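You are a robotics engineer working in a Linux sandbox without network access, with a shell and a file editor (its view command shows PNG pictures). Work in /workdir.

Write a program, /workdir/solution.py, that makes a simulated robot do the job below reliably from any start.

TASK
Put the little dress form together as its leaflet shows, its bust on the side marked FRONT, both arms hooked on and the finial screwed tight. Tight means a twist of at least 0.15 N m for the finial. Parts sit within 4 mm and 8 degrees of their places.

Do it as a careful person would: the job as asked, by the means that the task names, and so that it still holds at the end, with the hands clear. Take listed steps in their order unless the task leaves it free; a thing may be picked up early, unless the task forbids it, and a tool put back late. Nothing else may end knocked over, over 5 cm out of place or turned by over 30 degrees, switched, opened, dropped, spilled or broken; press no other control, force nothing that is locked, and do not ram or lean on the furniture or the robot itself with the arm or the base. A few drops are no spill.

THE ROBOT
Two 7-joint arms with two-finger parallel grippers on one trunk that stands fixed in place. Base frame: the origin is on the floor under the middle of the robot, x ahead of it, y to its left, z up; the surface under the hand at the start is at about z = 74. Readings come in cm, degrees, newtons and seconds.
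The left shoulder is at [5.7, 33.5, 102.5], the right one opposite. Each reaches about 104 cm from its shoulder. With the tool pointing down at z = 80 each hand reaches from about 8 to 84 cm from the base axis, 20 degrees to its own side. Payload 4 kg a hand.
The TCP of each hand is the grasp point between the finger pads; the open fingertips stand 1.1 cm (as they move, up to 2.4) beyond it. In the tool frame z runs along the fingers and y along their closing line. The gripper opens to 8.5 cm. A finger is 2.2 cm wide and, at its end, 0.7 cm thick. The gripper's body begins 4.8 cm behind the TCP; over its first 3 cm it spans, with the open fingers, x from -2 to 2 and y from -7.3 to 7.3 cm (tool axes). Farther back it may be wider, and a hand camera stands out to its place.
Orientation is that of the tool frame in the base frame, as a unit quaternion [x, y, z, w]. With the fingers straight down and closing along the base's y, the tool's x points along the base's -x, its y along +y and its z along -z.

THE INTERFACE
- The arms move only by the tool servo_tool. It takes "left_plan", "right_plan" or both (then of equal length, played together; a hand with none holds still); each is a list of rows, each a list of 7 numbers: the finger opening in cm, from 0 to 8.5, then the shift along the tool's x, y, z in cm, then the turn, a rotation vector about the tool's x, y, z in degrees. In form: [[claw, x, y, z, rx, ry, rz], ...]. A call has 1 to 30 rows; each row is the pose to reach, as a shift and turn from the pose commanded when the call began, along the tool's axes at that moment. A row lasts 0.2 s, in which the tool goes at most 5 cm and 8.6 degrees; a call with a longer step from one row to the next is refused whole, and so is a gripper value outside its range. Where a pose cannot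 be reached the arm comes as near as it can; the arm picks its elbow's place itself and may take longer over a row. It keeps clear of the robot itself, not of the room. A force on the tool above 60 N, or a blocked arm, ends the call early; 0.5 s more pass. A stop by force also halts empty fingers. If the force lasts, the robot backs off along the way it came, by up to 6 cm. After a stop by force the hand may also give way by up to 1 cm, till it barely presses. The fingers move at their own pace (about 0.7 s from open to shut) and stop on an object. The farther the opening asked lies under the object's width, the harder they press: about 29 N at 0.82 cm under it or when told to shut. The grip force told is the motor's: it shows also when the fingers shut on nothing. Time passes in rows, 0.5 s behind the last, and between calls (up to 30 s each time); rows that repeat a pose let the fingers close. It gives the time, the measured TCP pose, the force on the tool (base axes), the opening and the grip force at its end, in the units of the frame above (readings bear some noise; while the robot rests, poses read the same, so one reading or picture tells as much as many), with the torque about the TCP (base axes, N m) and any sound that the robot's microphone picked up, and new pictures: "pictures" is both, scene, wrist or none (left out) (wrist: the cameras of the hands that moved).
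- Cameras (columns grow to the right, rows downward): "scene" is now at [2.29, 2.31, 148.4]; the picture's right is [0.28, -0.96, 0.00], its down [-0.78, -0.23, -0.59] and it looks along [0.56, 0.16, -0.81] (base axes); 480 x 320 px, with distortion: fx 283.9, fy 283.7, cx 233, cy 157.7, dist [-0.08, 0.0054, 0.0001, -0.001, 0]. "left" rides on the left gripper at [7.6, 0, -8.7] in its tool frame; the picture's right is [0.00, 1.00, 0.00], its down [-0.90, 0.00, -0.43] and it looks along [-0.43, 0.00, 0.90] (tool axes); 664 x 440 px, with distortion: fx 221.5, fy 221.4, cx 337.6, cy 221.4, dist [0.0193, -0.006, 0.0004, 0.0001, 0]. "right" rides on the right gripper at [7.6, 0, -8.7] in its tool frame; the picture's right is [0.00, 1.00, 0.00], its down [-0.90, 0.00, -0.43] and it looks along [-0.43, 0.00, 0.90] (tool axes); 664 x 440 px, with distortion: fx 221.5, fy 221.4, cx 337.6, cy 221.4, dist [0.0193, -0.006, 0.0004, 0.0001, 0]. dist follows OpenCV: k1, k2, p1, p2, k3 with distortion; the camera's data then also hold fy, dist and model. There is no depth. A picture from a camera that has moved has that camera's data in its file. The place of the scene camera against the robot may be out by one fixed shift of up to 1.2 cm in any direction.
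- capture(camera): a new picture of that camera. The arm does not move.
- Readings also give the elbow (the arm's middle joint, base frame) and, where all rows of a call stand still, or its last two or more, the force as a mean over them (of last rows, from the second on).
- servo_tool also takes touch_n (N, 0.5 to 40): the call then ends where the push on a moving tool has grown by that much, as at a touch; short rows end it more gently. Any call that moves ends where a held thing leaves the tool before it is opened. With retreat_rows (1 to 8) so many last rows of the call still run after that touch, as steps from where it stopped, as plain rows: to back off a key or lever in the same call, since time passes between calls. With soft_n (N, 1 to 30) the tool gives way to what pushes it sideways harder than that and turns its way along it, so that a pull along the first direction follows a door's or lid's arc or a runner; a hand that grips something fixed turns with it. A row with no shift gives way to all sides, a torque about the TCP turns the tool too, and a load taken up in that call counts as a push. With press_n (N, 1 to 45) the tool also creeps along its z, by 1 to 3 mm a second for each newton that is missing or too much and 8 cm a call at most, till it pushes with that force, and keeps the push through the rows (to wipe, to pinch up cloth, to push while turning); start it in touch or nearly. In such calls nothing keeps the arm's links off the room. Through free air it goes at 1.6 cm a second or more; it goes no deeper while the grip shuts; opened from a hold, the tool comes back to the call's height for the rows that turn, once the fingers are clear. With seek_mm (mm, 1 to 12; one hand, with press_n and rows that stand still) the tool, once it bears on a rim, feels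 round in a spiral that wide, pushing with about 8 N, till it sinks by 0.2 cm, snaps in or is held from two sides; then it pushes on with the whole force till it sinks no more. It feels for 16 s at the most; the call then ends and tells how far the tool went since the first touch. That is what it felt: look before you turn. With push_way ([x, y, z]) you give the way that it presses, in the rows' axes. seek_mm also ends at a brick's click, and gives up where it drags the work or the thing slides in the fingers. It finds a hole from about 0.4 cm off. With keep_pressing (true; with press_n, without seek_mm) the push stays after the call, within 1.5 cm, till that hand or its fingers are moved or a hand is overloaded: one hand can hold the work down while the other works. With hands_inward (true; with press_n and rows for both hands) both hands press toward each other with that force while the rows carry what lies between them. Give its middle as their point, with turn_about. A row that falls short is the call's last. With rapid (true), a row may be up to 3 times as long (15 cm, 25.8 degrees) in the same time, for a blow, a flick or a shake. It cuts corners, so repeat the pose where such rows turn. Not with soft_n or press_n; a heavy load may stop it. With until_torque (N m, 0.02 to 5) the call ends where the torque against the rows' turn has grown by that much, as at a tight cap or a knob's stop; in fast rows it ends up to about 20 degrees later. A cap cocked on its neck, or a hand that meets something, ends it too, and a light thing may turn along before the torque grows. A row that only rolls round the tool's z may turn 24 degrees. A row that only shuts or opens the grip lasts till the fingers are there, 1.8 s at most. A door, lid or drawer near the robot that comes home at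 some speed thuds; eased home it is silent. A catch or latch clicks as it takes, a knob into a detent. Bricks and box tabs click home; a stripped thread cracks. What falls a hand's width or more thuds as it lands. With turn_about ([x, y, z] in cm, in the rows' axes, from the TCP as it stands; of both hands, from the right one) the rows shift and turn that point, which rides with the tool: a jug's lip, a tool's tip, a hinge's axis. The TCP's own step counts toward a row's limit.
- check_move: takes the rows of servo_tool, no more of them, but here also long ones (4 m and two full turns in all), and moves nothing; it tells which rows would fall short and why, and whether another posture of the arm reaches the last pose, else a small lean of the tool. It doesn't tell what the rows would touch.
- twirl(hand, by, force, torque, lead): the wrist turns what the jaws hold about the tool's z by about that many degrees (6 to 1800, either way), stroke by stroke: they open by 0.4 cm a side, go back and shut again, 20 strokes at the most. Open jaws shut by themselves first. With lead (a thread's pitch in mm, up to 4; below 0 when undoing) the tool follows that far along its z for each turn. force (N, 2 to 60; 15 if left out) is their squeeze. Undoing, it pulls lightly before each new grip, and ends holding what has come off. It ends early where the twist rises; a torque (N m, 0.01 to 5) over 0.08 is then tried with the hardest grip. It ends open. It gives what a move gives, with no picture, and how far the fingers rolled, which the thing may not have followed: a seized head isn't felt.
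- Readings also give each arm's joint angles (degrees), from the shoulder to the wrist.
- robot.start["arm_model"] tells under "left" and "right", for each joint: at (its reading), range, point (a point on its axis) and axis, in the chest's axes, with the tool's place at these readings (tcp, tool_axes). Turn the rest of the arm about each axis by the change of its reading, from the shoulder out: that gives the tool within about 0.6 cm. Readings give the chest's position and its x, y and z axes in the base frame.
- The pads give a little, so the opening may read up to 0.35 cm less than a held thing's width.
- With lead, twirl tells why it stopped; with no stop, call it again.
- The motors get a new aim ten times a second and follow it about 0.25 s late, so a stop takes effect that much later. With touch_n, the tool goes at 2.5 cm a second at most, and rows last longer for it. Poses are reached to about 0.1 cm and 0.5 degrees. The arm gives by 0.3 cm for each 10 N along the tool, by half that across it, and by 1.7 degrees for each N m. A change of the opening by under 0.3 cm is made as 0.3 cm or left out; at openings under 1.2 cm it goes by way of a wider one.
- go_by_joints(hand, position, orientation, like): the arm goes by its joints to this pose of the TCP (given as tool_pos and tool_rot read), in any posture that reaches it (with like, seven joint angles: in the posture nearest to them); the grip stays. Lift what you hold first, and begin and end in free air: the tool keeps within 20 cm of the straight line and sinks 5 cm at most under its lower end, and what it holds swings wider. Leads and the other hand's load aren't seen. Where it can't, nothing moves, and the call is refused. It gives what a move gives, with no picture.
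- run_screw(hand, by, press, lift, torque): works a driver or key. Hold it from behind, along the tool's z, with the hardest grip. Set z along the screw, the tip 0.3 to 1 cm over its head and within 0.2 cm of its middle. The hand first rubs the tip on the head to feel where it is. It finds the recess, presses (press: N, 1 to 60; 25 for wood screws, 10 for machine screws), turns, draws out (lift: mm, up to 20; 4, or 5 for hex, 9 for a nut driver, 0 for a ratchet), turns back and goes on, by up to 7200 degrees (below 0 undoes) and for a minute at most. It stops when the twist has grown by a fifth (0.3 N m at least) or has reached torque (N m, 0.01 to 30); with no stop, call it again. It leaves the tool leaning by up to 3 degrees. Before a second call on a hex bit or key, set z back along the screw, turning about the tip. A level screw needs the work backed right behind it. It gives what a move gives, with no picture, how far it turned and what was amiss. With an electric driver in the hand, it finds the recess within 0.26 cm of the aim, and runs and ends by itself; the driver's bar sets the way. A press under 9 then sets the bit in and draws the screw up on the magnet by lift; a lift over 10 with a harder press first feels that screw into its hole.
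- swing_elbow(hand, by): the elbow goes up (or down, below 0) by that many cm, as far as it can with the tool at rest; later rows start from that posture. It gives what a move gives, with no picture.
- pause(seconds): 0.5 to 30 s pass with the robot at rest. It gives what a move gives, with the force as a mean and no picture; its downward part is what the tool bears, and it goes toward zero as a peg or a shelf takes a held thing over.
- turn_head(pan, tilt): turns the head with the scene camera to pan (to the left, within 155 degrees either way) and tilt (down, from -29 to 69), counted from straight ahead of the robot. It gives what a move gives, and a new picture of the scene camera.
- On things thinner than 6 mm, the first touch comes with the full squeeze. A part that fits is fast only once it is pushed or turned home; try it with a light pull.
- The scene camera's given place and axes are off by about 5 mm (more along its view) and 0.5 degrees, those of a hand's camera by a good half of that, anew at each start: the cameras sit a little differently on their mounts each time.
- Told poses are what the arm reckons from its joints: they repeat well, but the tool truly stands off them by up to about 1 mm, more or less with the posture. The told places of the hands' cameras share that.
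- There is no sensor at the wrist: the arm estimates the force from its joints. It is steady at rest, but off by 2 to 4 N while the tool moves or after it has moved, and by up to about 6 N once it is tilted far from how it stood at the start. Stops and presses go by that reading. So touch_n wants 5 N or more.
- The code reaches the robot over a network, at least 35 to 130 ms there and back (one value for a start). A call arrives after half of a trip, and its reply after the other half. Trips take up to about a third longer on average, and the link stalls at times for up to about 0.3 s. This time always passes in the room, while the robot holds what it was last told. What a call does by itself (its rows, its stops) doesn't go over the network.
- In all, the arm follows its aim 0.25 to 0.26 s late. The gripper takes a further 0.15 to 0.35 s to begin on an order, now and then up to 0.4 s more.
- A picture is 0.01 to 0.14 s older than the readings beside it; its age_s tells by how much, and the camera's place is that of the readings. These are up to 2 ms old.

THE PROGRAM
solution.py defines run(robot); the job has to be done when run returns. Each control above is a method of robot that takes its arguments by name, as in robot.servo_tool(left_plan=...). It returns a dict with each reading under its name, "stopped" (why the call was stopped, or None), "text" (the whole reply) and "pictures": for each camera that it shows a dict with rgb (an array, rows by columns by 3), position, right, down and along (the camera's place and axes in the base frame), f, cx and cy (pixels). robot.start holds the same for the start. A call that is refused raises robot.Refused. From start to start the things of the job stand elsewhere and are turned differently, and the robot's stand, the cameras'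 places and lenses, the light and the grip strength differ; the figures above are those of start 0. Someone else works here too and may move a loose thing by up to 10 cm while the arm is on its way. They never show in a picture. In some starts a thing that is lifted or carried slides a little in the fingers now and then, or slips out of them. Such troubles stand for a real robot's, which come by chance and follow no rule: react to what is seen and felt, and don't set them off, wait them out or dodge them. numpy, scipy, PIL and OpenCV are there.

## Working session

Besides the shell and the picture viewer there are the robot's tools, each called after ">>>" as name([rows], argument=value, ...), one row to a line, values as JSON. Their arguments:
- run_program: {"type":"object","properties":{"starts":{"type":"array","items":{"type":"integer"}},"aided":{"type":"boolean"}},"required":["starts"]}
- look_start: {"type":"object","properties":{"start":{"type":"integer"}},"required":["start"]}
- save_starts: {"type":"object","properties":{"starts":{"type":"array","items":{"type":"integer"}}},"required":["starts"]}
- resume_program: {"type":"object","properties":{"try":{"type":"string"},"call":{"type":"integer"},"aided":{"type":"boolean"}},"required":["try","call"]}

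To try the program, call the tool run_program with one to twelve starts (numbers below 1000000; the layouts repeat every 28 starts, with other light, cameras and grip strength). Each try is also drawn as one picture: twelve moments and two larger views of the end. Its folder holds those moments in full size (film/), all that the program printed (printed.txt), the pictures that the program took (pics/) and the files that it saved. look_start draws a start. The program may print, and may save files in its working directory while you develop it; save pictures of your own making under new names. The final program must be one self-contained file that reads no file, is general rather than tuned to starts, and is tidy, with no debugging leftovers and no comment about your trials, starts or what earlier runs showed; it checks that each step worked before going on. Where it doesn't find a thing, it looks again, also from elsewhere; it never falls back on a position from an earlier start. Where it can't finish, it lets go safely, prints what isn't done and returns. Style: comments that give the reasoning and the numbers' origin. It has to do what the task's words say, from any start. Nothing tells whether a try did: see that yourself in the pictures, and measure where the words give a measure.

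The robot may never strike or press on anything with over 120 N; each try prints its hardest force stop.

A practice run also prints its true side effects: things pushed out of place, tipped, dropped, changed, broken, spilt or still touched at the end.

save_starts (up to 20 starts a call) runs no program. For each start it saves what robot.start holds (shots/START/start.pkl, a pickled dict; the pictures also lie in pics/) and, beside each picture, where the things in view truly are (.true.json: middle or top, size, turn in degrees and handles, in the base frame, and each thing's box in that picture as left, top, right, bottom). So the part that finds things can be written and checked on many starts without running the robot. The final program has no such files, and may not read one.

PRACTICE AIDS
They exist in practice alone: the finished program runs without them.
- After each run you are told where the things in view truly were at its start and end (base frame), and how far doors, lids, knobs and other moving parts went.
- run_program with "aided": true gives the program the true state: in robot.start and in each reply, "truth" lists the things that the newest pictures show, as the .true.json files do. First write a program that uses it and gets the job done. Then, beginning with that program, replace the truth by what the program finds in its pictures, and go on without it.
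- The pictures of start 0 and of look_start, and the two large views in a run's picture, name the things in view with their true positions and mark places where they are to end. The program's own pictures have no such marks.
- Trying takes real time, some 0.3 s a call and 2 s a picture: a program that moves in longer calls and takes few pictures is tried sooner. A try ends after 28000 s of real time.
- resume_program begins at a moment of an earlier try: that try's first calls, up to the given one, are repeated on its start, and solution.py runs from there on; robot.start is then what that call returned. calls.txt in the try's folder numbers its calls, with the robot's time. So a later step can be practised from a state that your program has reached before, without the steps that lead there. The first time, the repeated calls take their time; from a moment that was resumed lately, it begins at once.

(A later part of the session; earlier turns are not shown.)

```bash
cd /workdir && cat src/10_solid.py src/12_hand.py src/14_kit.py
```

```text
# ---------------------------------------------------------------- shapes

FABRIC, WOOD, BRASS, STEEL, DARK, RUBBER, CLOTH = range(7)


class Solid:
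    """A thing made of convex pieces, each given as (material, corner points)."""

    def __init__(self, pieces):
        self.pieces = [(material, np.asarray(points, float)) for material, points in pieces]
        self.materials, self.corners = zip(*self.pieces)
        self.planes = [np.unique(ConvexHull(c).equations.round(5), axis=0) for c in self.corners]
        self.centres = np.array([(c.max(0) + c.min(0)) / 2 for c in self.corners])
        self.radii = np.array([np.linalg.norm(c - m, axis=1).max()
                               for c, m in zip(self.corners, self.centres)])
        self.points = np.vstack(self.corners)
        self.middle = (self.points.max(0) + self.points.min(0)) / 2
        self.radius = np.linalg.norm(self.points - self.middle, axis=1).max()

    def distance(self, points, far=5.0, material=None):
        """A lower bound of each point's distance from it (below 0: inside), `far` at the most."""
        out = np.full(len(points), far)
        rows = np.flatnonzero(cdist([self.middle], points)[0] < self.radius + far)
        points = points[rows]
        near = cdist(self.centres, points) < self.radii[:, None] + far
        for k in np.flatnonzero(near.any(1)):
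            if material in (None, self.materials[k]):
                d = (self.planes[k][:, :3] @ points[near[k]].T + self.planes[k][:, 3:]).max(0)
                out[rows[near[k]]] = np.minimum(out[rows[near[k]]], d)
        return out

    def hit(self, origin, rays):
        """How far along each unit ray it is first met (inf: never), and in which material."""
        depth = np.full(len(rays), np.inf)
        material = np.full(len(rays), -1)
        to = self.centres - origin
        near = (to ** 2).sum(1) - (rays @ to.T) ** 2 < self.radii ** 2
        for k in np.flatnonzero(near.any(0)):
            rows = np.flatnonzero(near[:, k])
            normals, offsets = self.planes[k][:, :3], self.planes[k][:, 3]
            slope = rays[rows] @ normals.T
            t = -(normals @ origin + offsets) / np.where(np.abs(slope) < 1e-9, 1e-9, slope)
            enter = np.where(slope <= -1e-9, t, -np.inf).max(1)
            leave = np.where(slope > -1e-9, t, np.inf).min(1)
            first = (enter < leave) & (enter > 0) & (enter < depth[rows])
            depth[rows[first]] = enter[first]
            material[rows[first]] = self.materials[k]
        return depth, material

    def skin(self):
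        """Points all over its surface: 0.4 cm apart on a part, 0.8 cm on anything larger."""
        pitch, points = 0.4 if self.radius < 12.5 else 0.8, []
        for corners in self.corners:
            for a, b, c in corners[ConvexHull(corners).simplices]:
                n = int(max(map(np.linalg.norm, (a - b, b - c, c - a))) / pitch) + 1
                i, j = np.triu_indices(n + 1)
                points.append(a + np.outer(i / n, b - a) + np.outer(1 - j / n, c - a))
        points = np.vstack(points)
        return points[np.unique(np.round(points / pitch), axis=0, return_index=True)[1]]


def skins(things):
    """Points all over these (solid, pose) pairs."""
    return np.vstack([np.zeros((0, 3))] + [put(pose, solid.skin) for solid, pose in things])


def around(points, others, margin):
    """Those points that lie within a margin of the box round some others."""
    low, high = others.min(0) - margin, others.max(0) + margin
    for axis in (2, 1, 0):
        points = points[(points[:, axis] > low[axis]) & (points[:, axis] < high[axis])]
    return points


def box(x, y, z):
    """Corners of a box, from the two ends along each axis."""
    return np.array(list(itertools.product(x, y, z)), float)


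def ring(z, rx, ry=None, power=2.0, count=32):
    """A level circle or superellipse."""
    t = np.arange(count) * 2 * np.pi / count
    x, y = (np.sign(w) * np.abs(w) ** (2 / power) for w in (np.cos(t), np.sin(t)))
    return np.c_[rx * x, (rx if ry is None else ry) * y, np.full(count, z)]


def square(z, half):
    return box((-half, half), (-half, half), (z,))


def stack(material, rings, breaks=()):
    """Pieces through a row of rings, cut at `breaks`, where the outline bends inwards."""
    cuts = [0, *breaks, len(rings) - 1]
    return [(material, np.vstack(rings[a:b + 1])) for a, b in zip(cuts, cuts[1:])]


def turned(material, profile, breaks=(), count=32):
    """A body of revolution, from its (height, radius) pairs."""
    return stack(material, [ring(z, r, count=count) for z, r in profile], breaks)


def hole(outline):
    """The dark mouth of a hole, as a film on the face that it is in."""
    return [(DARK, np.vstack([outline - 0.004 * UP, outline + 0.004 * UP]))]


# ---------------------------------------------------------------- the hand

PAD = 1.1       # half a finger's width
OPEN = 8.5


def fingertip(opening):
    """How far the tips stand beyond the TCP: they swing on 5.7 cm links, from 1.1 (open) to 2.4."""
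    return 2.42 - 5.5 * (1 - np.sqrt(1 - ((opening / 2 - 0.48) / 5.715) ** 2))


def pads(opening):
    tip, half = fingertip(opening), opening / 2
    return [(RUBBER, np.vstack([box((-PAD, PAD), (s * half, s * (half + 0.7)), (tip - 3.75, tip - 0.3)),
                                box((-0.95, 0.95), (s * half, s * (half + 0.5)), (tip,))])) for s in (-1, 1)]


@functools.lru_cache(maxsize=None)
def hand_shape(opening, with_pads=True, with_camera=True):
    """The hand in its tool frame, as measured in side views taken by the other hand."""
    tip, half = fingertip(opening), opening / 2
    pieces = [box((-2, 2), (-2, 2), (-4.8,)), box((-2, 2), (-4.1, 4.1), (-8, -10))]
    pieces = [np.vstack(pieces), box((-5.2, -3), (-1.8, 1.8), (-11.8, -8.2)),
              np.vstack([ring(-9.9, 3.8, count=12), ring(-22, 3.9, count=12)])]
    if with_camera:
        pieces += [np.vstack([box((6.3, 9.5), (-1.5, 1.5), (-9.2, -10.6)), box((7, 8.6), (-1.5, 1.5), (-8.2, -11.4)),
                              box((3.5,), (-0.6, 0.6), (-12.3,))]), box((3.5, 7.6), (-4.7, 4.7), (-16.5, -12.8))]
    for s in (-1, 1):
        backing = box((-0.95, 0.95), (s * (half + 0.6), s * (half + 1.25)), (tip - 3.75, tip - 0.6))
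        joint = box((-1.75, 1.75), (s * (half + 0.15), s * (half + 1.5)), (tip - 5.0, tip - 3.8))
        corner = box((-1.5, 1.5), (s * (half + 3.0),), (tip - 5.5, tip - 4.3))
        knuckle = box((-1.95, 1.95), (s * 0.7, s * 2.0), (-7.9,))
        elbow = box((-1.5, 1.5), (s * 3.5, s * 6.7), (-6.3 - 0.2 * opening, -7.0 - 0.25 * opening))
        pieces += [backing, np.vstack([joint, corner]), np.vstack([joint * (1.1, 1, 1), knuckle]),
                   np.vstack([corner, corner - (0, s * 1.2, 0), elbow])]
    return Solid([(RUBBER, p) for p in pieces] + (pads(opening) if with_pads else []))


def hand_at(opening, **kinds):
    return hand_shape(round(float(np.clip(opening, 0, OPEN + 0.1)), 1), **kinds)


# ---------------------------------------------------------------- the kit
# Sizes come from fitting these shapes to close-up pictures of the parts. Each part's frame stands
# as in the finished form: z up, x towards FRONT, the origin in the middle of its underside.

FOOT_TOP = 2.6
TENON, COLLAR, SHAFT, POLE_TOP = 1.85, 6.23, 21.4, 23.2     # heights on the pole
HIP_TOP, WAIST_TOP, BUST_TOP, CAP_TOP = 4.6, 2.6, 8.0, 1.0
SOCKET_Y, SOCKET_TOP = 3.88, 5.65                            # on the bust
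PEG, LIMB_Y = 1.36, 1.51    # an arm's origin is the root of its peg; the limb hangs at +y
THREAD, PITCH = 0.61, 0.1   # the finial meets its thread this far over the cap, and sinks so much a turn


def section(rows, breaks=(), power=2.5):
    """A padded section from its (height, half depth, half width) rows, with the pole's hole."""
    rings = [ring(z, rx, ry, power if ry > 2 else 2.0) for z, rx, ry in rows]
    return stack(FABRIC, rings, breaks) + hole(square(rows[-1][0], 0.58))


def bust_pieces():
    pieces = section([(0, 2.22, 3.13), (1.35, 2.5, 3.4), (2.65, 2.57, 3.48), (4.15, 2.31, 3.4), (5.45, 1.79, 3.25),
                      (6.25, 1.49, 2.79), (6.95, 1.35, 1.58), (7.25, 1.3, 1.38), (BUST_TOP, 1.3, 1.33)], [6])
    for s in (-1, 1):
        aside = np.array([0, s * SOCKET_Y, 0])
        pieces += [(BRASS, box((-0.54, 0.54), (-0.54, 0.54), (4.05, SOCKET_TOP)) + aside)]
        pieces += hole(square(SOCKET_TOP, 0.4) + aside)
        breast = [ring(0, 1.45 * r, r, count=12)[:, ::-1] + (x, s * 1.35, 2.7)
                  for x, r in ((1.8, 1.45), (2.75, 0.75), (3.08, 0.25))]
        pieces += stack(FABRIC, breast)
    return pieces


def arm_pieces():
    limb = [(-9.42, 0.3), (-9.17, 0.58), (-7, 0.66), (-5, 0.76), (-3.8, 0.77), (-1.5, 0.89), (0.18, 0.87), (0.88, 0.3)]
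    shoulder = np.vstack([box((-0.75, 0.75), (-0.46, 1.57), (0, 0.72)), box((-0.75, 0.75), (0.51,), (0.9,))])
    return (stack(FABRIC, [ring(z, r, count=20) + (0, LIMB_Y, 0) for z, r in limb], [4]) + [(FABRIC, shoulder)]
            + stack(BRASS, [square(-PEG, 0.18), square(0.18 - PEG, 0.29), square(0, 0.29)]))


SHAPES = {
    "foot": Solid(turned(WOOD, [(0, 5.66), (0.2, 5.72), (0.96, 5.78), (1.33, 5.4)], count=48)
                  + turned(WOOD, [(1.33, 2.3), (1.6, 1.9), (FOOT_TOP, 1.85)], [1]) + hole(square(FOOT_TOP, 0.64))
                  + [(BRASS, box((3.08, 4.7), (-2, 2), (1.33, 1.36)))]),       # the FRONT plate
    "pole": Solid(stack(STEEL, [square(0, 0.35), square(0.15, 0.49), square(TENON, 0.49)])
                  + turned(WOOD, [(TENON, 1.2), (2.25, 1.2), (2.63, 0.79), (3.67, 1.11), (5.01, 0.79),
                                  (5.62, 1.74), (COLLAR, 1.74)], [2, 4], 24)
                  + stack(STEEL, [square(COLLAR, 0.49), square(SHAFT - 0.2, 0.49), square(SHAFT, 0.3)])
                  + turned(STEEL, [(SHAFT, 0.24), (POLE_TOP - 0.2, 0.24), (POLE_TOP, 0.1)], count=12)),
    "hip": Solid(section([(0, 2.55, 3.89), (1, 2.64, 4.06), (2, 2.63, 4.08), (3.3, 2.49, 3.76),
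                          (HIP_TOP, 2.18, 3.17)])),
    "waist": Solid(section([(0, 2.18, 3.13), (1.3, 2.01, 2.87), (WAIST_TOP, 2.18, 3.13)], [1], 2.42)),
    "bust": Solid(bust_pieces()),
    "arm": Solid(arm_pieces()),
    "cap": Solid(turned(WOOD, [(0, 1.41), (CAP_TOP, 1.41)]) + hole(ring(CAP_TOP, 0.35, count=16))),
    "finial": Solid(turned(BRASS, [(0, 0.88), (0.3, 0.88), (0.6, 0.68), (1.22, 1.23), (1.93, 1.23), (2.3, 1.08),
                                   (2.9, 0.27)], [2])),
}

# The turn about its own z after which a part looks the same (0: any turn).
SYMMETRY = {"foot": 360, "pole": 90, "hip": 180, "waist": 180, "bust": 360, "arm": 360, "cap": 0, "finial": 0}
FRONTED = ("foot", "bust")      # these two nearly do after half a turn, but must not be mistaken

# The leaflet's order. For each kind: the part that takes it, and its place on that part.
ORDER = ("pole", "hip", "waist", "bust", "arm 1", "arm 2", "cap", "finial")
HEIGHTS = np.cumsum([COLLAR, HIP_TOP, WAIST_TOP, BUST_TOP, CAP_TOP])
SEATS = {kind: ("pole", shift(z=z)) for kind, z in zip(("hip", "waist", "bust", "cap", "finial"), HEIGHTS)}
SEATS.update(pole=("foot", shift(z=FOOT_TOP - TENON)), arm=("bust", shift(0, SOCKET_Y, SOCKET_TOP)))


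def way_in(kind):
    """How far a part goes down from first meeting its host to its seat."""
    return {"pole": TENON, "arm": PEG}.get(kind) or POLE_TOP - SEATS[kind][1][2, 3]


# The ways in which a part rests on the table, each as the direction in its frame that points down.
STANDING = (0, 0, -1)
RESTS = {"pole": [(1, 0, 0.085)], "arm": [(1, -0.115, -0.034), (-1, -0.115, -0.034)]}


def resting(kind, down):
    """The pose of a part that rests that way up on the plane z = 0, its middle over the origin."""
    pose = np.eye(4)
    pose[:3, :3] = Rotation.align_vectors([-UP], [unit(down)])[0].as_matrix()
    x, y, _ = put(pose, SHAPES[kind].middle)
    return shift(-x, -y, -put(pose, SHAPES[kind].points)[:, 2].min()) @ pose


# A grasp: the tool's pose in the part's frame, the part's width there, how much it is disliked,
# and whether the part can be put in its place with it.
Grasp = namedtuple("Grasp", "tool width cost final")


def grasps(frame, width, behind, heads, styles):
    """Grasps from the +z side of `frame`, whose z axis runs through the places that are gripped.

    The pads' lowest corners come to its plane z = 0, `behind` short of that axis. Each style is
    (tilt, flip, cost, final). Grasps with which the hand would run into the part are left to the
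    collision check.
    """
    return [Grasp(frame @ turn(z=head) @ shift(x=-(behind if tilt else PAD)) @ lean(0, tilt, flip)
                  @ shift(x=PAD if flip else -PAD, z=-fingertip(width)), width, cost, final)
            for head in heads for tilt, flip, cost, final in styles]


def carrying(tilts, extra=0.0):
    """Styles that only serve to move a part: the more upright the hand, the better."""
    return [(tilt, flip, tilt / 30 + extra, False) for tilt in tilts for flip in ((False, True) if tilt else (False,))]


ALL_ROUND = range(0, 360, 15)
# The pole must pass the box on the hand's back, which takes a tilt of 40 degrees or more, with
# the camera on the other side.
SLIDING = [(44, False, 0, True), (52, False, 1, True)]
GRASPS = {
    "pole": sum((grasps(turn(z=roll) @ shift(0.95, 0, z) @ turn(y=-90), 1.0, 0.3, [180],
                        [(45, True, 0.0 + extra, True), (35, True, 0.4 + extra, True), (22, True, 1.2 + extra, True)])
                 + grasps(turn(z=roll) @ shift(0.95, 0, z) @ turn(y=-90), 1.0, 0.6, [0, 180], carrying((0, 20, 40), extra))
                 for roll in (0, 90, 180, 270) for z, extra in ((11.5, 0), (13.5, 0.6), (9.5, 0.6), (15.5, 2.0))), []),
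    "hip": grasps(shift(z=0.35), 5.3, 0.2, [90, -90], SLIDING) + grasps(shift(z=0.7), 5.3, 0.5, [90, -90], carrying((0, 20, 35))),
    "waist": grasps(shift(z=0.3), 4.4, -0.2, [90, -90], SLIDING) + grasps(shift(z=0.3), 4.4, 0.2, [90, -90], carrying((0, 20, 35)))
             + grasps(shift(z=0.3), 6.25, 0.2, [0, 180], carrying((0, 20, 35), 1.5)),
    "bust": grasps(shift(z=7.15), 2.65, 0.5, range(0, 360, 15),
                   [(0, False, 0.3, True), (15, False, 0, True), (15, True, 0.3, True), (28, False, 0.3, True),
                    (28, True, 0.6, True), (40, False, 1.2, True)]),
    "arm": sum((grasps(turn(y=-90 * s) @ shift(s * z, LIMB_Y, -0.55), 1.55, 0.5, [0, 180], carrying((0, 20, 40)))
                for s in (1, -1) for z in (-5.0,)), [])
           + grasps(shift(0, LIMB_Y, -1.9), 1.8, 0.4, [-90], [(50, True, 0, True), (35, True, 0.2, True), (50, False, 0.5, True)]),
    "cap": grasps(shift(z=0.15), 2.8, 0.5, ALL_ROUND,
                  [(0, False, 0.2, True), (15, False, 0, True), (15, True, 0.2, True), (28, False, 0.5, True),
                   (28, True, 0.7, True)]),
    # With the camera on top the last joint is in mid-range, which leaves it room for the strokes.
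    "finial": grasps(shift(z=0.75), 2.45, 0.9, ALL_ROUND, [(15, True, 0, True), (24, True, 0.6, True)] + carrying((0, 20))),
    # The foot is only ever held still, by its boss, with the hand low enough to pass under the hip.
    "foot": grasps(shift(z=1.65), 3.7, -0.3, ALL_ROUND, [(62, True, 0, False), (69, True, 0.2, False), (55, True, 0.4, False)]),
}


class Thing:
    """A part of the kit, and what is known of it."""

    def __init__(self, name, kind):
        self.name, self.kind, self.solid = name, kind, SHAPES[kind]
        self.pose = None                # in the base frame, when last seen; None while it is lost or held
        self.fitted = kind == "foot"    # it is part of the form

    @property
    def middle(self):
        return put(self.pose, self.solid.middle)
```

```bash
cd /workdir && cat src/20_view.py src/22_fit.py src/24_survey.py
```

```text
# ---------------------------------------------------------------- pictures

# Colours as (least, most) of log red/green, log blue/green and log green, each taken against the
# table's colour in the same picture, which cancels exposure and colour cast. Read off close-ups.
COLOURS = np.array([
    [(0.13, 0.27), (-0.16, 0.05), (-0.8, 0.6)],     # fabric
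    [(0.27, 1.2), (-0.35, 0.2), (-2.5, -0.15)],     # dark wood
    [(0.1, 0.9), (-3.0, -0.35), (-1.5, 0.6)],       # brass
    [(0.08, 0.22), (0.04, 0.25), (-1.0, 0.9)],      # steel
    [(-0.5, 1.0), (-1.0, 0.6), (-5.0, -0.8)],       # a hole
    [(-0.2, 0.3), (-0.2, 0.35), (-5.0, -0.7)],      # the black fingers
    [(-0.06, 0.035), (-0.07, 0.06), (-1.1, 0.5)],   # the table, lit or in shade
])


def resemblance(relative, material):
    """How much colours, divided by the table's, look like a material (0 to 1)."""
    log = np.log(np.maximum(relative, 0.02))
    value = np.stack([log[..., 0] - log[..., 1], log[..., 2] - log[..., 1], log[..., 1]], -1)
    limits = COLOURS[np.asarray(material, int)]
    if limits.ndim == 3:
        limits = limits[:, None]
    beyond = np.maximum(0, np.maximum(limits[..., 0] - value, value - limits[..., 1]))
    return np.exp(-((beyond / (0.05, 0.08, 0.25)) ** 2).sum(-1))


def table_colour(rgb):
    """The colour of the table: the middle one of the greenest large part of a picture."""
    small = cv2.resize(rgb, None, fx=0.125, fy=0.125, interpolation=cv2.INTER_AREA).reshape(-1, 3)
    small = small[small[:, 1] > 0.55 * np.percentile(small[:, 1], 70)] + 1
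    green = np.log(small[:, 1] / small[:, 0])
    return np.median(small[green > np.percentile(green, 96) - 0.05], axis=0)


class View:
    """One picture, with the camera's data. `mount` is the shared correction of its camera."""

    def __init__(self, picture, mount, tool=None, opening=OPEN):
        self.rgb = picture["rgb"].astype(np.float32)
        self.cloth = table_colour(self.rgb)
        told = np.column_stack([picture["right"], picture["down"], picture["along"]])
        self.told = shift(*picture["position"])
        self.told[:3, :3] = Rotation.from_matrix(told).as_matrix()
        self.focus = np.array([picture["f"], picture["fy"]])
        self.centre = np.array([picture["cx"], picture["cy"]])
        self.dist = np.asarray(picture["dist"], float)
        self.mount, self.tool, self.opening = mount, tool, opening
        self.drift = np.zeros(6)    # a correction for this one picture: the arm is told to 1 mm only
        self.hides = []             # (solid, pose) of the hands, which may stand in front

    @property
    def pose(self):
        return self.told @ from_six(self.mount + self.drift)

    def to_pixels(self, flat):
        """Pixels of points on the plane one unit before the lens (OpenCV's lens model)."""
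        k1, k2, p1, p2, k3 = self.dist
        x, y = flat[..., 0], flat[..., 1]
        r = x * x + y * y
        grow = 1 + r * (k1 + r * (k2 + r * k3))
        return np.stack([x * grow + 2 * p1 * x * y + p2 * (r + 2 * x * x),
                         y * grow + p1 * (r + 2 * y * y) + 2 * p2 * x * y], -1) * self.focus + self.centre

    def to_flat(self, pixels):
        flat = (pixels - self.centre) / self.focus
        for _ in range(6):
            flat = flat + (pixels - self.to_pixels(flat)) / self.focus
        return flat

    def project(self, points, border=2):
        """Pixels of points of the base frame, and which of them are in the picture."""
        seen = put(inv(self.pose), points)
        flat = seen[..., :2] / np.maximum(seen[..., 2:], 1e-3)
        pixels = self.to_pixels(np.clip(flat, -1.8, 1.8))
        size = np.array(self.rgb.shape[1::-1])
        return pixels, (seen[..., 2] > 1) & ((pixels >= border) & (pixels < size - 1 - border)).all(-1)

    def rays(self, flat):
        rays = np.c_[flat, np.ones(len(flat))] @ self.pose[:3, :3].T
        return rays / np.linalg.norm(rays, axis=1)[:, None]

    def at_height(self, pixels, z):
        """Where the sight lines of these pixels reach the height z."""
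        rays, eye = self.rays(self.to_flat(np.atleast_2d(pixels))), self.pose[:3, 3]
        return eye + rays * ((z - eye[2]) / np.minimum(rays[:, 2], -1e-3))[:, None]

    def cast(self, flat, things):
        """Depth, material and index of the first of `things` on each sight line."""
        rays, eye = self.rays(flat), self.pose[:3, 3]
        depth, material, index = np.full(len(rays), np.inf), np.full(len(rays), -1), np.full(len(rays), -1)
        for k, (solid, pose) in enumerate(things):
            d, m = solid.hit(put(inv(pose), eye), rays @ pose[:3, :3])
            first = d < depth
            depth[first], material[first], index[first] = d[first], m[first], k
        return depth, material, index

    def sample(self, image, pixels):
        pixels = np.asarray(pixels, np.float32)
        return np.stack([ndimage.map_coordinates(layer, [pixels[..., 1], pixels[..., 0]], order=1, mode="nearest")
                         for layer in np.moveaxis(np.atleast_3d(image), 2, 0)], -1)


def outline(view, solid, pose, others, spacing=2.5):
    """The points of a solid's outline that the view ought to show as edges.

    Gives the points in the solid's frame, their outward directions in the picture, their
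    materials, and the pieces' corners that they lie between.
    """
    in_camera = inv(view.pose) @ pose
    found = []
    for k, corners in enumerate(solid.corners):
        seen = put(in_camera, corners)
        if seen[:, 2].min() < 0.5:
            continue
        flat = seen[:, :2] / seen[:, 2:]
        a = cv2.convexHull(flat.astype(np.float32) * 200, returnPoints=False)[:, 0]
        b = np.roll(a, -1)
        side = flat[b] - flat[a]
        length = np.linalg.norm(side, axis=1) + 1e-12
        run = np.r_[0, np.cumsum(length)]
        count = int(np.clip(run[-1] * view.focus[0] / spacing, 8, 400))
        at = (np.arange(count) + 0.5) * run[-1] / count
        e = np.searchsorted(run, at) - 1
        t = (at - run[e]) / length[e]
        t = t * seen[a[e], 2] / (t * seen[a[e], 2] + (1 - t) * seen[b[e], 2])    # undo the perspective
        found.append(np.c_[corners[a[e]] + t[:, None] * (corners[b[e]] - corners[a[e]]),
                           side[e, 1] / length[e], -side[e, 0] / length[e],
                           np.full(count, solid.materials[k]), np.full(count, k), a[e], b[e], t])
    found = np.vstack(found) if found else np.zeros((0, 10))
    found = found[view.project(put(pose, found[:, :3]), border=6)[1]]
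    seen, normal, material = put(in_camera, found[:, :3]), found[:, 3:5], found[:, 5]
    flat, distance = seen[:, :2] / seen[:, 2:], np.linalg.norm(seen, axis=1)
    things = [(solid, pose), *others, *view.hides]
    # An edge shows if its own material lies inside it, and something else, farther off, outside.
    keep = np.ones(len(found), bool)
    for step in (-2.0, -0.7, 0.7, 2.5):
        rows = np.flatnonzero(keep)
        depth, met, index = view.cast(flat[rows] + normal[rows] * step / view.focus[0], things)
        if step < 0:
            keep[rows] = (index == 0) & (met == material[rows])
        else:
            slack = 0.25 + 3 * step * distance[rows] / view.focus[0]
            keep[rows] = (met != material[rows]) & (depth > distance[rows] - slack)
    return found[keep]


# Brightness edges also come from shadows, so the two colour differences count three times as much.
OPPONENT = np.array([[0.35, 0.45, 0.2], [3.0, -3.0, 0.0], [-0.75, -0.75, 1.5]]).T


def find_edges(view, pixels, normal, material, reach):
    """How far out along its normal each outline point's edge is seen (px), and how clearly (0 to 1)."""
    steps = np.arange(-reach - 3, reach + 3.01, 0.5)
    along = np.c_[-normal[:, 1], normal[:, 0]]
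    line = pixels[:, None] + steps[:, None] * normal[:, None]
    colour = sum(view.sample(view.rgb, line + s * along[:, None]) for s in (-1.0, 0.0, 1.0)) / 3
    fitting = resemblance(colour / view.cloth, material)
    value = colour @ OPPONENT
    n = len(steps) - 12
    inner, outer = (sum(value[:, k:k + n] for k in ks) / 3 for ks in ((3, 4, 5), (7, 8, 9)))
    strength = np.linalg.norm(outer - inner, axis=2)
    inside, outside = (sum(fitting[:, k:k + n] for k in ks) / 3 for ks in ((1, 2, 3), (9, 10, 11)))
    score = np.sqrt(strength) * (0.1 + inside) * (1.3 - outside) * np.exp(-0.5 * (steps[6:-6] / reach) ** 2)
    peak = np.ones_like(score, bool)
    peak[:, 1:] &= strength[:, 1:] >= strength[:, :-1]
    peak[:, :-1] &= strength[:, :-1] >= strength[:, 1:]
    peak[:, [0, -1]] = False
    best, rows = (score * peak).argmax(1).clip(1, n - 2), np.arange(len(score))
    low, top, high = (strength[rows, best + k] for k in (-1, 0, 1))
    offset = steps[6 + best] + 0.25 * (high - low) / np.maximum(2 * top - low - high, 1e-3)
    clear = peak[rows, best] * np.clip((top / view.cloth[1] - 0.05) / 0.12, 0, 1)
    return offset.clip(-reach, reach), clear * np.clip(0.2 + 1.6 * inside[rows, best], 0, 1)


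# ---------------------------------------------------------------- fitting shapes to pictures

class Fit:
    """A solid whose pose is sought near `pose`.

    It may shift along and turn about the axes of the frame `about`, by `slack` (six standard
    deviations). `support` is then the share of its outline that was found where it belongs,
    `seen` the length of that outline in sample points.
    """

    def __init__(self, solid, pose, about, slack):
        self.solid, self.start, self.about = solid, clean(pose), clean(about)
        self.slack = np.asarray(slack, float)
        self.change = np.zeros(6)
        self.support, self.seen = 0.0, 0

    @property
    def pose(self):
        return self.about @ from_six(self.change) @ inv(self.about) @ self.start


EDGE_NOISE = 2.0    # px; far above the true scatter, since neighbouring points err together
MOUNT_SLACK = np.array([0.3, 0.3, 0.5, 0.35, 0.35, 0.35])   # how far off a hand's camera may be told
DRIFT_SLACK = np.array([0.12, 0.12, 0.12, 0.1, 0.1, 0.1])   # and how far one arm from the other


def edge_rows(view, solid, pose, others, reach):
    """Outline points in the base frame, their misses and weights, and the miss per cm of shift."""
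    found = outline(view, solid, pose, others)
    points, normal = put(pose, found[:, :3]), found[:, 3:5]
    if not len(points):
        return points, np.zeros(0), np.zeros(0), points
    miss, weight = find_edges(view, view.project(points)[0], normal, found[:, 5], reach)
    seen = put(inv(view.pose), points)
    slope = np.c_[normal, -(normal * seen[:, :2]).sum(1) / seen[:, 2]] * view.focus[0] / seen[:, 2:]
    return points, miss, weight, slope @ view.pose[:3, :3].T


def motion_columns(frame, points, slope):
    """The change of the misses with a shift along and a turn about the axes of `frame`."""
    slope = slope @ frame[:3, :3]
    return np.c_[slope, np.radians(np.cross(put(inv(frame), points), slope))]


def adjust(fits, views, reaches, others=(), mounts=(), drifts=()):
    """Moves the fits, and these mounts and drifts, till the outlines lie on the pictures' edges.

    One round for each of `reaches`, the distance in px within which edges are sought. For a
    mount the open finger pads count too: they tie the camera to the hand.
    """
    cameras = [*mounts, *drifts]
    count = len(fits) + len(cameras)
    slack = np.concatenate([fit.slack for fit in fits] + [MOUNT_SLACK] * len(mounts) + [DRIFT_SLACK] * len(drifts))
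    for reach in reaches:
        blocks, misses, weights, owners = [], [], [], []
        for view in views:
            own = [k for k, camera in enumerate(cameras, len(fits)) if camera is view.mount or camera is view.drift]
            for k in range(-1 if own and mounts else 0, len(fits)):
                if k < 0:
                    hides, view.hides = view.hides, [(hand_at(view.opening, with_pads=False, with_camera=False), view.tool)]
                    points, miss, weight, slope = edge_rows(view, Solid(pads(view.opening)), view.tool, (), reach)
                    view.hides = hides
                else:
                    rest = [(f.solid, f.pose) for f in fits if f is not fits[k]]
                    points, miss, weight, slope = edge_rows(view, fits[k].solid, fits[k].pose, [*rest, *others], reach)
                block = np.zeros((len(miss), count, 6))
                if k >= 0:
                    block[:, k] = motion_columns(fits[k].about @ shift(*fits[k].change[:3]), points, slope)
                if own:
                    block[:, own[0]] = -motion_columns(view.pose, points, slope)
                blocks.append(block.reshape(len(miss), 6 * count))
                misses.append(miss), weights.append(weight), owners.append(np.full(len(miss), k))
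        slopes, miss, weight, owner = map(np.concatenate, (blocks, misses, weights, owners))
        now = np.concatenate([fit.change for fit in fits] + cameras)
        step = np.zeros(6 * count)
        for width in np.geomspace(reach, max(0.6, 0.22 * reach), 6):      # ever harder on stray edges
            w = weight / (1 + ((miss - slopes @ step) / width) ** 2) ** 2 / EDGE_NOISE ** 2
            step = np.linalg.solve(slopes.T @ (slopes * w[:, None]) + np.diag(slack ** -2),
                                   slopes.T @ (w * miss) - now / slack ** 2)
        good = (np.abs(miss - slopes @ step) < 1.0) & (weight > 0.25)
        for k, fit in enumerate(fits):
            fit.change += step[6 * k:6 * k + 6]
            fit.seen = int((owner == k).sum())
            fit.support = good[owner == k].sum() / (fit.seen + 3)
        for k, camera in enumerate(cameras, len(fits)):
            camera += step[6 * k:6 * k + 6]


def on_table(kind, pose, loose=1.0, solid=None):
    """A fit for a part on the table. Long parts may lie rolled, or with an end on something."""
    solid = solid or SHAPES[kind]
    middle = put(pose, solid.middle)
    spin = 12 * loose if SYMMETRY[kind] else 0.01
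    if pose[2, 2] > 0.95:
        return Fit(solid, pose, shift(*middle), [loose, loose, 0.05, 0.05, 0.05, spin])
    about = shift(*middle) @ turn(z=heading(pose[:3, 2]))
    return Fit(solid, pose, about, [loose, loose, 0.2, 0.5 if kind == "pole" else 3, 1.5, 12 * loose])


def better_reversed(solid, pose, views, others):
    """By how much the support of a part with a front grows if it is taken to face the other way."""
    fits = [Fit(solid, pose @ turn(z=spin), pose, (0.15, 0.15, 0.1, 1, 1, 2)) for spin in (0, 180)]
    for fit in fits:
        adjust([fit], views, (4, 3, 2), others)
    return fits[1].support - fits[0].support


# ---------------------------------------------------------------- finding things on the table

CELL = 0.4
GRID_X, GRID_Y = np.arange(26, 100, CELL), np.arange(-76, 72, CELL)
PART_LEVELS = (0.6, 1.5, 2.2, 3.8, 5.5, 7.4)        # heights over the table at which shapes are compared
LEVELS = (0.0, *PART_LEVELS, 10, 13, 16, 20)


class Hull:
    """What the views show of the space over the table, level by level.

    A place is empty if any view sees the table's colour through it. `full` is 1 elsewhere,
    `looks[material]` tells how much a place looks like that material in the views that see it.
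    """

    def __init__(self, views, table, screens=()):
        self.table = table
        x, y = np.meshgrid(GRID_X, GRID_Y, indexing="ij")
        self.places = np.stack([np.stack([x, y, np.full_like(x, table + h)], -1) for h in LEVELS])
        shape = self.places.shape[:3]
        self.full, self.count, looks = np.ones(shape), np.zeros(shape), np.zeros((4, *shape))
        for view in views:
            relative = cv2.GaussianBlur(view.rgb, (0, 0), 0.8) / view.cloth
            layers = np.dstack([resemblance(relative, m) for m in (FABRIC, WOOD, BRASS, STEEL, CLOTH)])
            layers[..., 4] = cv2.erode(cv2.GaussianBlur(layers[..., 4], (0, 0), 0.7), np.ones((2, 2)))
            pixels, inside = view.project(self.places)
            column, row = np.round(pixels[inside]).astype(int).T
            inside[inside] = free = ~covered(view, [*view.hides, *screens], 4)[row, column]
            values = layers[row[free], column[free]]
            self.full[inside] = np.minimum(self.full[inside], 1 - values[:, 4])
            looks[:, inside] += values[:, :4].T
            self.count[inside] += 1
        self.looks = looks / np.maximum(self.count, 1)

    def near(self, solid, pose, margin):
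        """The cells over which a solid lies, or comes within `margin` of."""
        mask = np.ones(self.full.shape[1:], bool)
        i, j = np.round((put(pose, solid.skin)[:, :2] - (GRID_X[0], GRID_Y[0])) / CELL).astype(int).T
        mask[i.clip(0, len(GRID_X) - 1), j.clip(0, len(GRID_Y) - 1)] = False
        return ndimage.distance_transform_edt(mask) * CELL <= margin

    def matches(self, kind, allowed, taken):
        """The likeliest poses of a part, best first, with its middle over `allowed` cells.

        A pose scores for cells inside the shape that are full and of the right material, and
        loses for full cells just around it. Cells that are `taken` by other parts do neither.
        """
        solid, found = SHAPES[kind], []
        rows, columns = (np.flatnonzero(allowed.any(axis)) for axis in (1, 0))
        if not len(rows):
            return []
        half = int(solid.radius / CELL) + 5
        window = np.s_[max(0, rows[0] - half):rows[-1] + half, max(0, columns[0] - half):columns[-1] + half]
        span = np.arange(-half, half + 1) * CELL
        full = (self.full * (self.count > 0) * ~taken)[(slice(None), *window)].astype(np.float32)
        for down in RESTS.get(kind, [STANDING]):
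            rest, pairs, inner, outer = resting(kind, down), [], 0, 0
            for level, h in enumerate(PART_LEVELS, 1):
                points = put(inv(rest), np.array(list(itertools.product(span, span, [h]))))
                distance = solid.distance(points).reshape(len(span), -1)
                if distance.min() > 0:
                    continue
                for material in set(solid.materials) - {DARK}:
                    inside = solid.distance(points, material=material).reshape(distance.shape) <= 0.05
                    if inside.any():
                        pairs.append((full[level] * (0.3 + 0.7 * self.looks[material, level][window]), inside, True))
                        inner += inside.sum()
                around = (ndimage.distance_transform_edt(distance > 0.05) * CELL - 1.0) ** 2 < 0.25
                pairs.append((full[level], around, False))
                outer += around.sum()
            period = 360 if down != STANDING else SYMMETRY[kind] or 1
            for yaw in np.arange(0, period, 4 if kind == "pole" else 12):
                spin = cv2.getRotationMatrix2D((half, half), float(yaw), 1.0)
                score = sum(cv2.filter2D(image.astype(np.float32), -1,
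                                         cv2.warpAffine(mask.astype(np.float32), spin, mask.shape), borderType=0)
                            / (inner if inside else -1.6 * outer) for image, mask, inside in pairs)
                score = np.where(allowed[window], score, -1)
                for _ in range(2):
                    i, j = np.unravel_index(score.argmax(), score.shape)
                    place = self.places[0][window][i, j]
                    found.append((float(score[i, j]), shift(*place) @ turn(z=yaw) @ rest))
                    score[max(0, i - 6):i + 7, max(0, j - 6):j + 7] = -1
        best = []
        for score, pose in sorted(found, key=lambda f: -f[0]):
            if score > 0.15 and len(best) < 6 and all(
                    np.linalg.norm(put(pose, solid.middle) - put(p, solid.middle)) > 2 or gap(pose, p)[1] > 40
                    for _, p in best):
                best.append((score, pose))
        return best


def covered(view, things, margin):
    """The pixels that these solids cover, or come within `margin` px of."""
    mask = np.zeros(view.rgb.shape[:2], np.uint8)
    for solid, pose in things:
        for corners in solid.corners:
            seen = put(inv(view.pose) @ pose, corners)
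            if (seen[:, 2] > 0.3).sum() > 2:
                flat = seen[:, :2] / np.maximum(seen[:, 2:], 0.3)
                pixels = flat * view.focus + view.centre        # the lens bends by less than the margin
                cv2.fillConvexPoly(mask, cv2.convexHull(np.round(pixels).astype(np.int32)), 1)
    return cv2.dilate(mask, np.ones((2 * margin + 1,) * 2, np.uint8)) > 0


def best_views(views, point, count):
    """The views that show a place largest and clear of the hands."""
    def remoteness(view):
        pixel, inside = view.project(point[None], border=12)
        if not inside[0] or view.cast(view.to_flat(pixel), view.hides)[0][0] < np.inf:
            return np.inf
        sight = point - view.pose[:3, 3]
        return np.linalg.norm(sight) / (0.5 + max(0, -unit(sight)[2]))
    return [view for view in sorted(views, key=remoteness)[:count] if remoteness(view) < np.inf]


def search(kind, solid, hull, views, allowed, others):
    """The best pose of a part among the hull's matches, or None if none is borne out by its edges."""
    taken = np.zeros_like(allowed)
    for other in others:
        taken |= hull.near(*other, 0.3)
    best, best_score = None, 0
    matches = hull.matches(kind, allowed & ~taken, taken)
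    for score, pose in matches:
        fit = on_table(kind, pose, solid=solid)
        seeing = best_views(views, put(pose, fit.solid.middle), 3)
        if seeing and score > 0.6 * matches[0][0]:
            adjust([fit], seeing, (6, 4, 3, 2), others)
            if fit.support > 0.45 and fit.support + 0.5 * score > best_score:
                best, best_score = fit.pose, fit.support + 0.5 * score
    if best is not None and kind in FRONTED and better_reversed(solid, best, views, others) > 0:
        return best @ turn(z=180)
    return best


class Room:
    """The table's height and bounds, and whatever stands on it that is not of the kit."""

    LEAFLET_SLOPE = np.radians(55)      # the leaflets lean back at 52 degrees to the table

    def __init__(self, hull):
        self.table = hull.table
        blocked = ndimage.median_filter(hull.full[0], (9, 1)) > 0.5
        columns = blocked[(GRID_X > 35) & (GRID_X < 72)].mean(0)
        self.left = min(GRID_Y[(columns > 0.9) & (GRID_Y > 30)], default=GRID_Y[-1])
        # The free table ends at `back`, for each y. What juts out of a leaflet's foot for less than
        # 12 cm is a part that stands close to it. A leaflet counts 2 cm wider on each side.
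        back = GRID_X[-1] - CELL * np.logical_and.accumulate(blocked[::-1]).sum(0)
        self.back = ndimage.minimum_filter1d(ndimage.grey_closing(back.clip(78), 31), 11)
        self.cells = (GRID_X[:, None] > 30) & (GRID_X[:, None] < np.minimum(self.back, 94)) & (GRID_Y < self.left - 1.5)
        self.clutter = np.zeros((0, 3))

    def note_clutter(self, hull, parts):
        """Keeps what is full in the hull and is no known part, as points to stay clear of."""
        strange = self.cells & (GRID_X[:, None] < self.back - 0.8)
        for solid, pose in parts:
            strange &= ~hull.near(solid, pose, 1.7)
        full = np.logical_and.accumulate(hull.full[1:] > 0.6, axis=0) & strange
        full &= ndimage.binary_opening(full[0], np.ones((3, 3)))
        rim = full & ~ndimage.binary_erosion(full, np.ones((3, 5, 5)), border_value=0)
        rim[:, ::2] = rim[:, :, ::2] = False
        points = hull.places[1:][rim]
        self.clutter = np.vstack([points, points + 0.7 * UP])

    def distance(self, points):
        """Of each point: the distance from the table, and from the wall and the leaflets."""
        x, y, z = np.moveaxis(points, -1, 0)
        slope = self.LEAFLET_SLOPE
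        behind = (np.interp(y, GRID_Y, self.back) - x) * np.sin(slope) + (z - self.table) * np.cos(slope)
        return z - self.table, np.minimum(behind, self.left - y)
```

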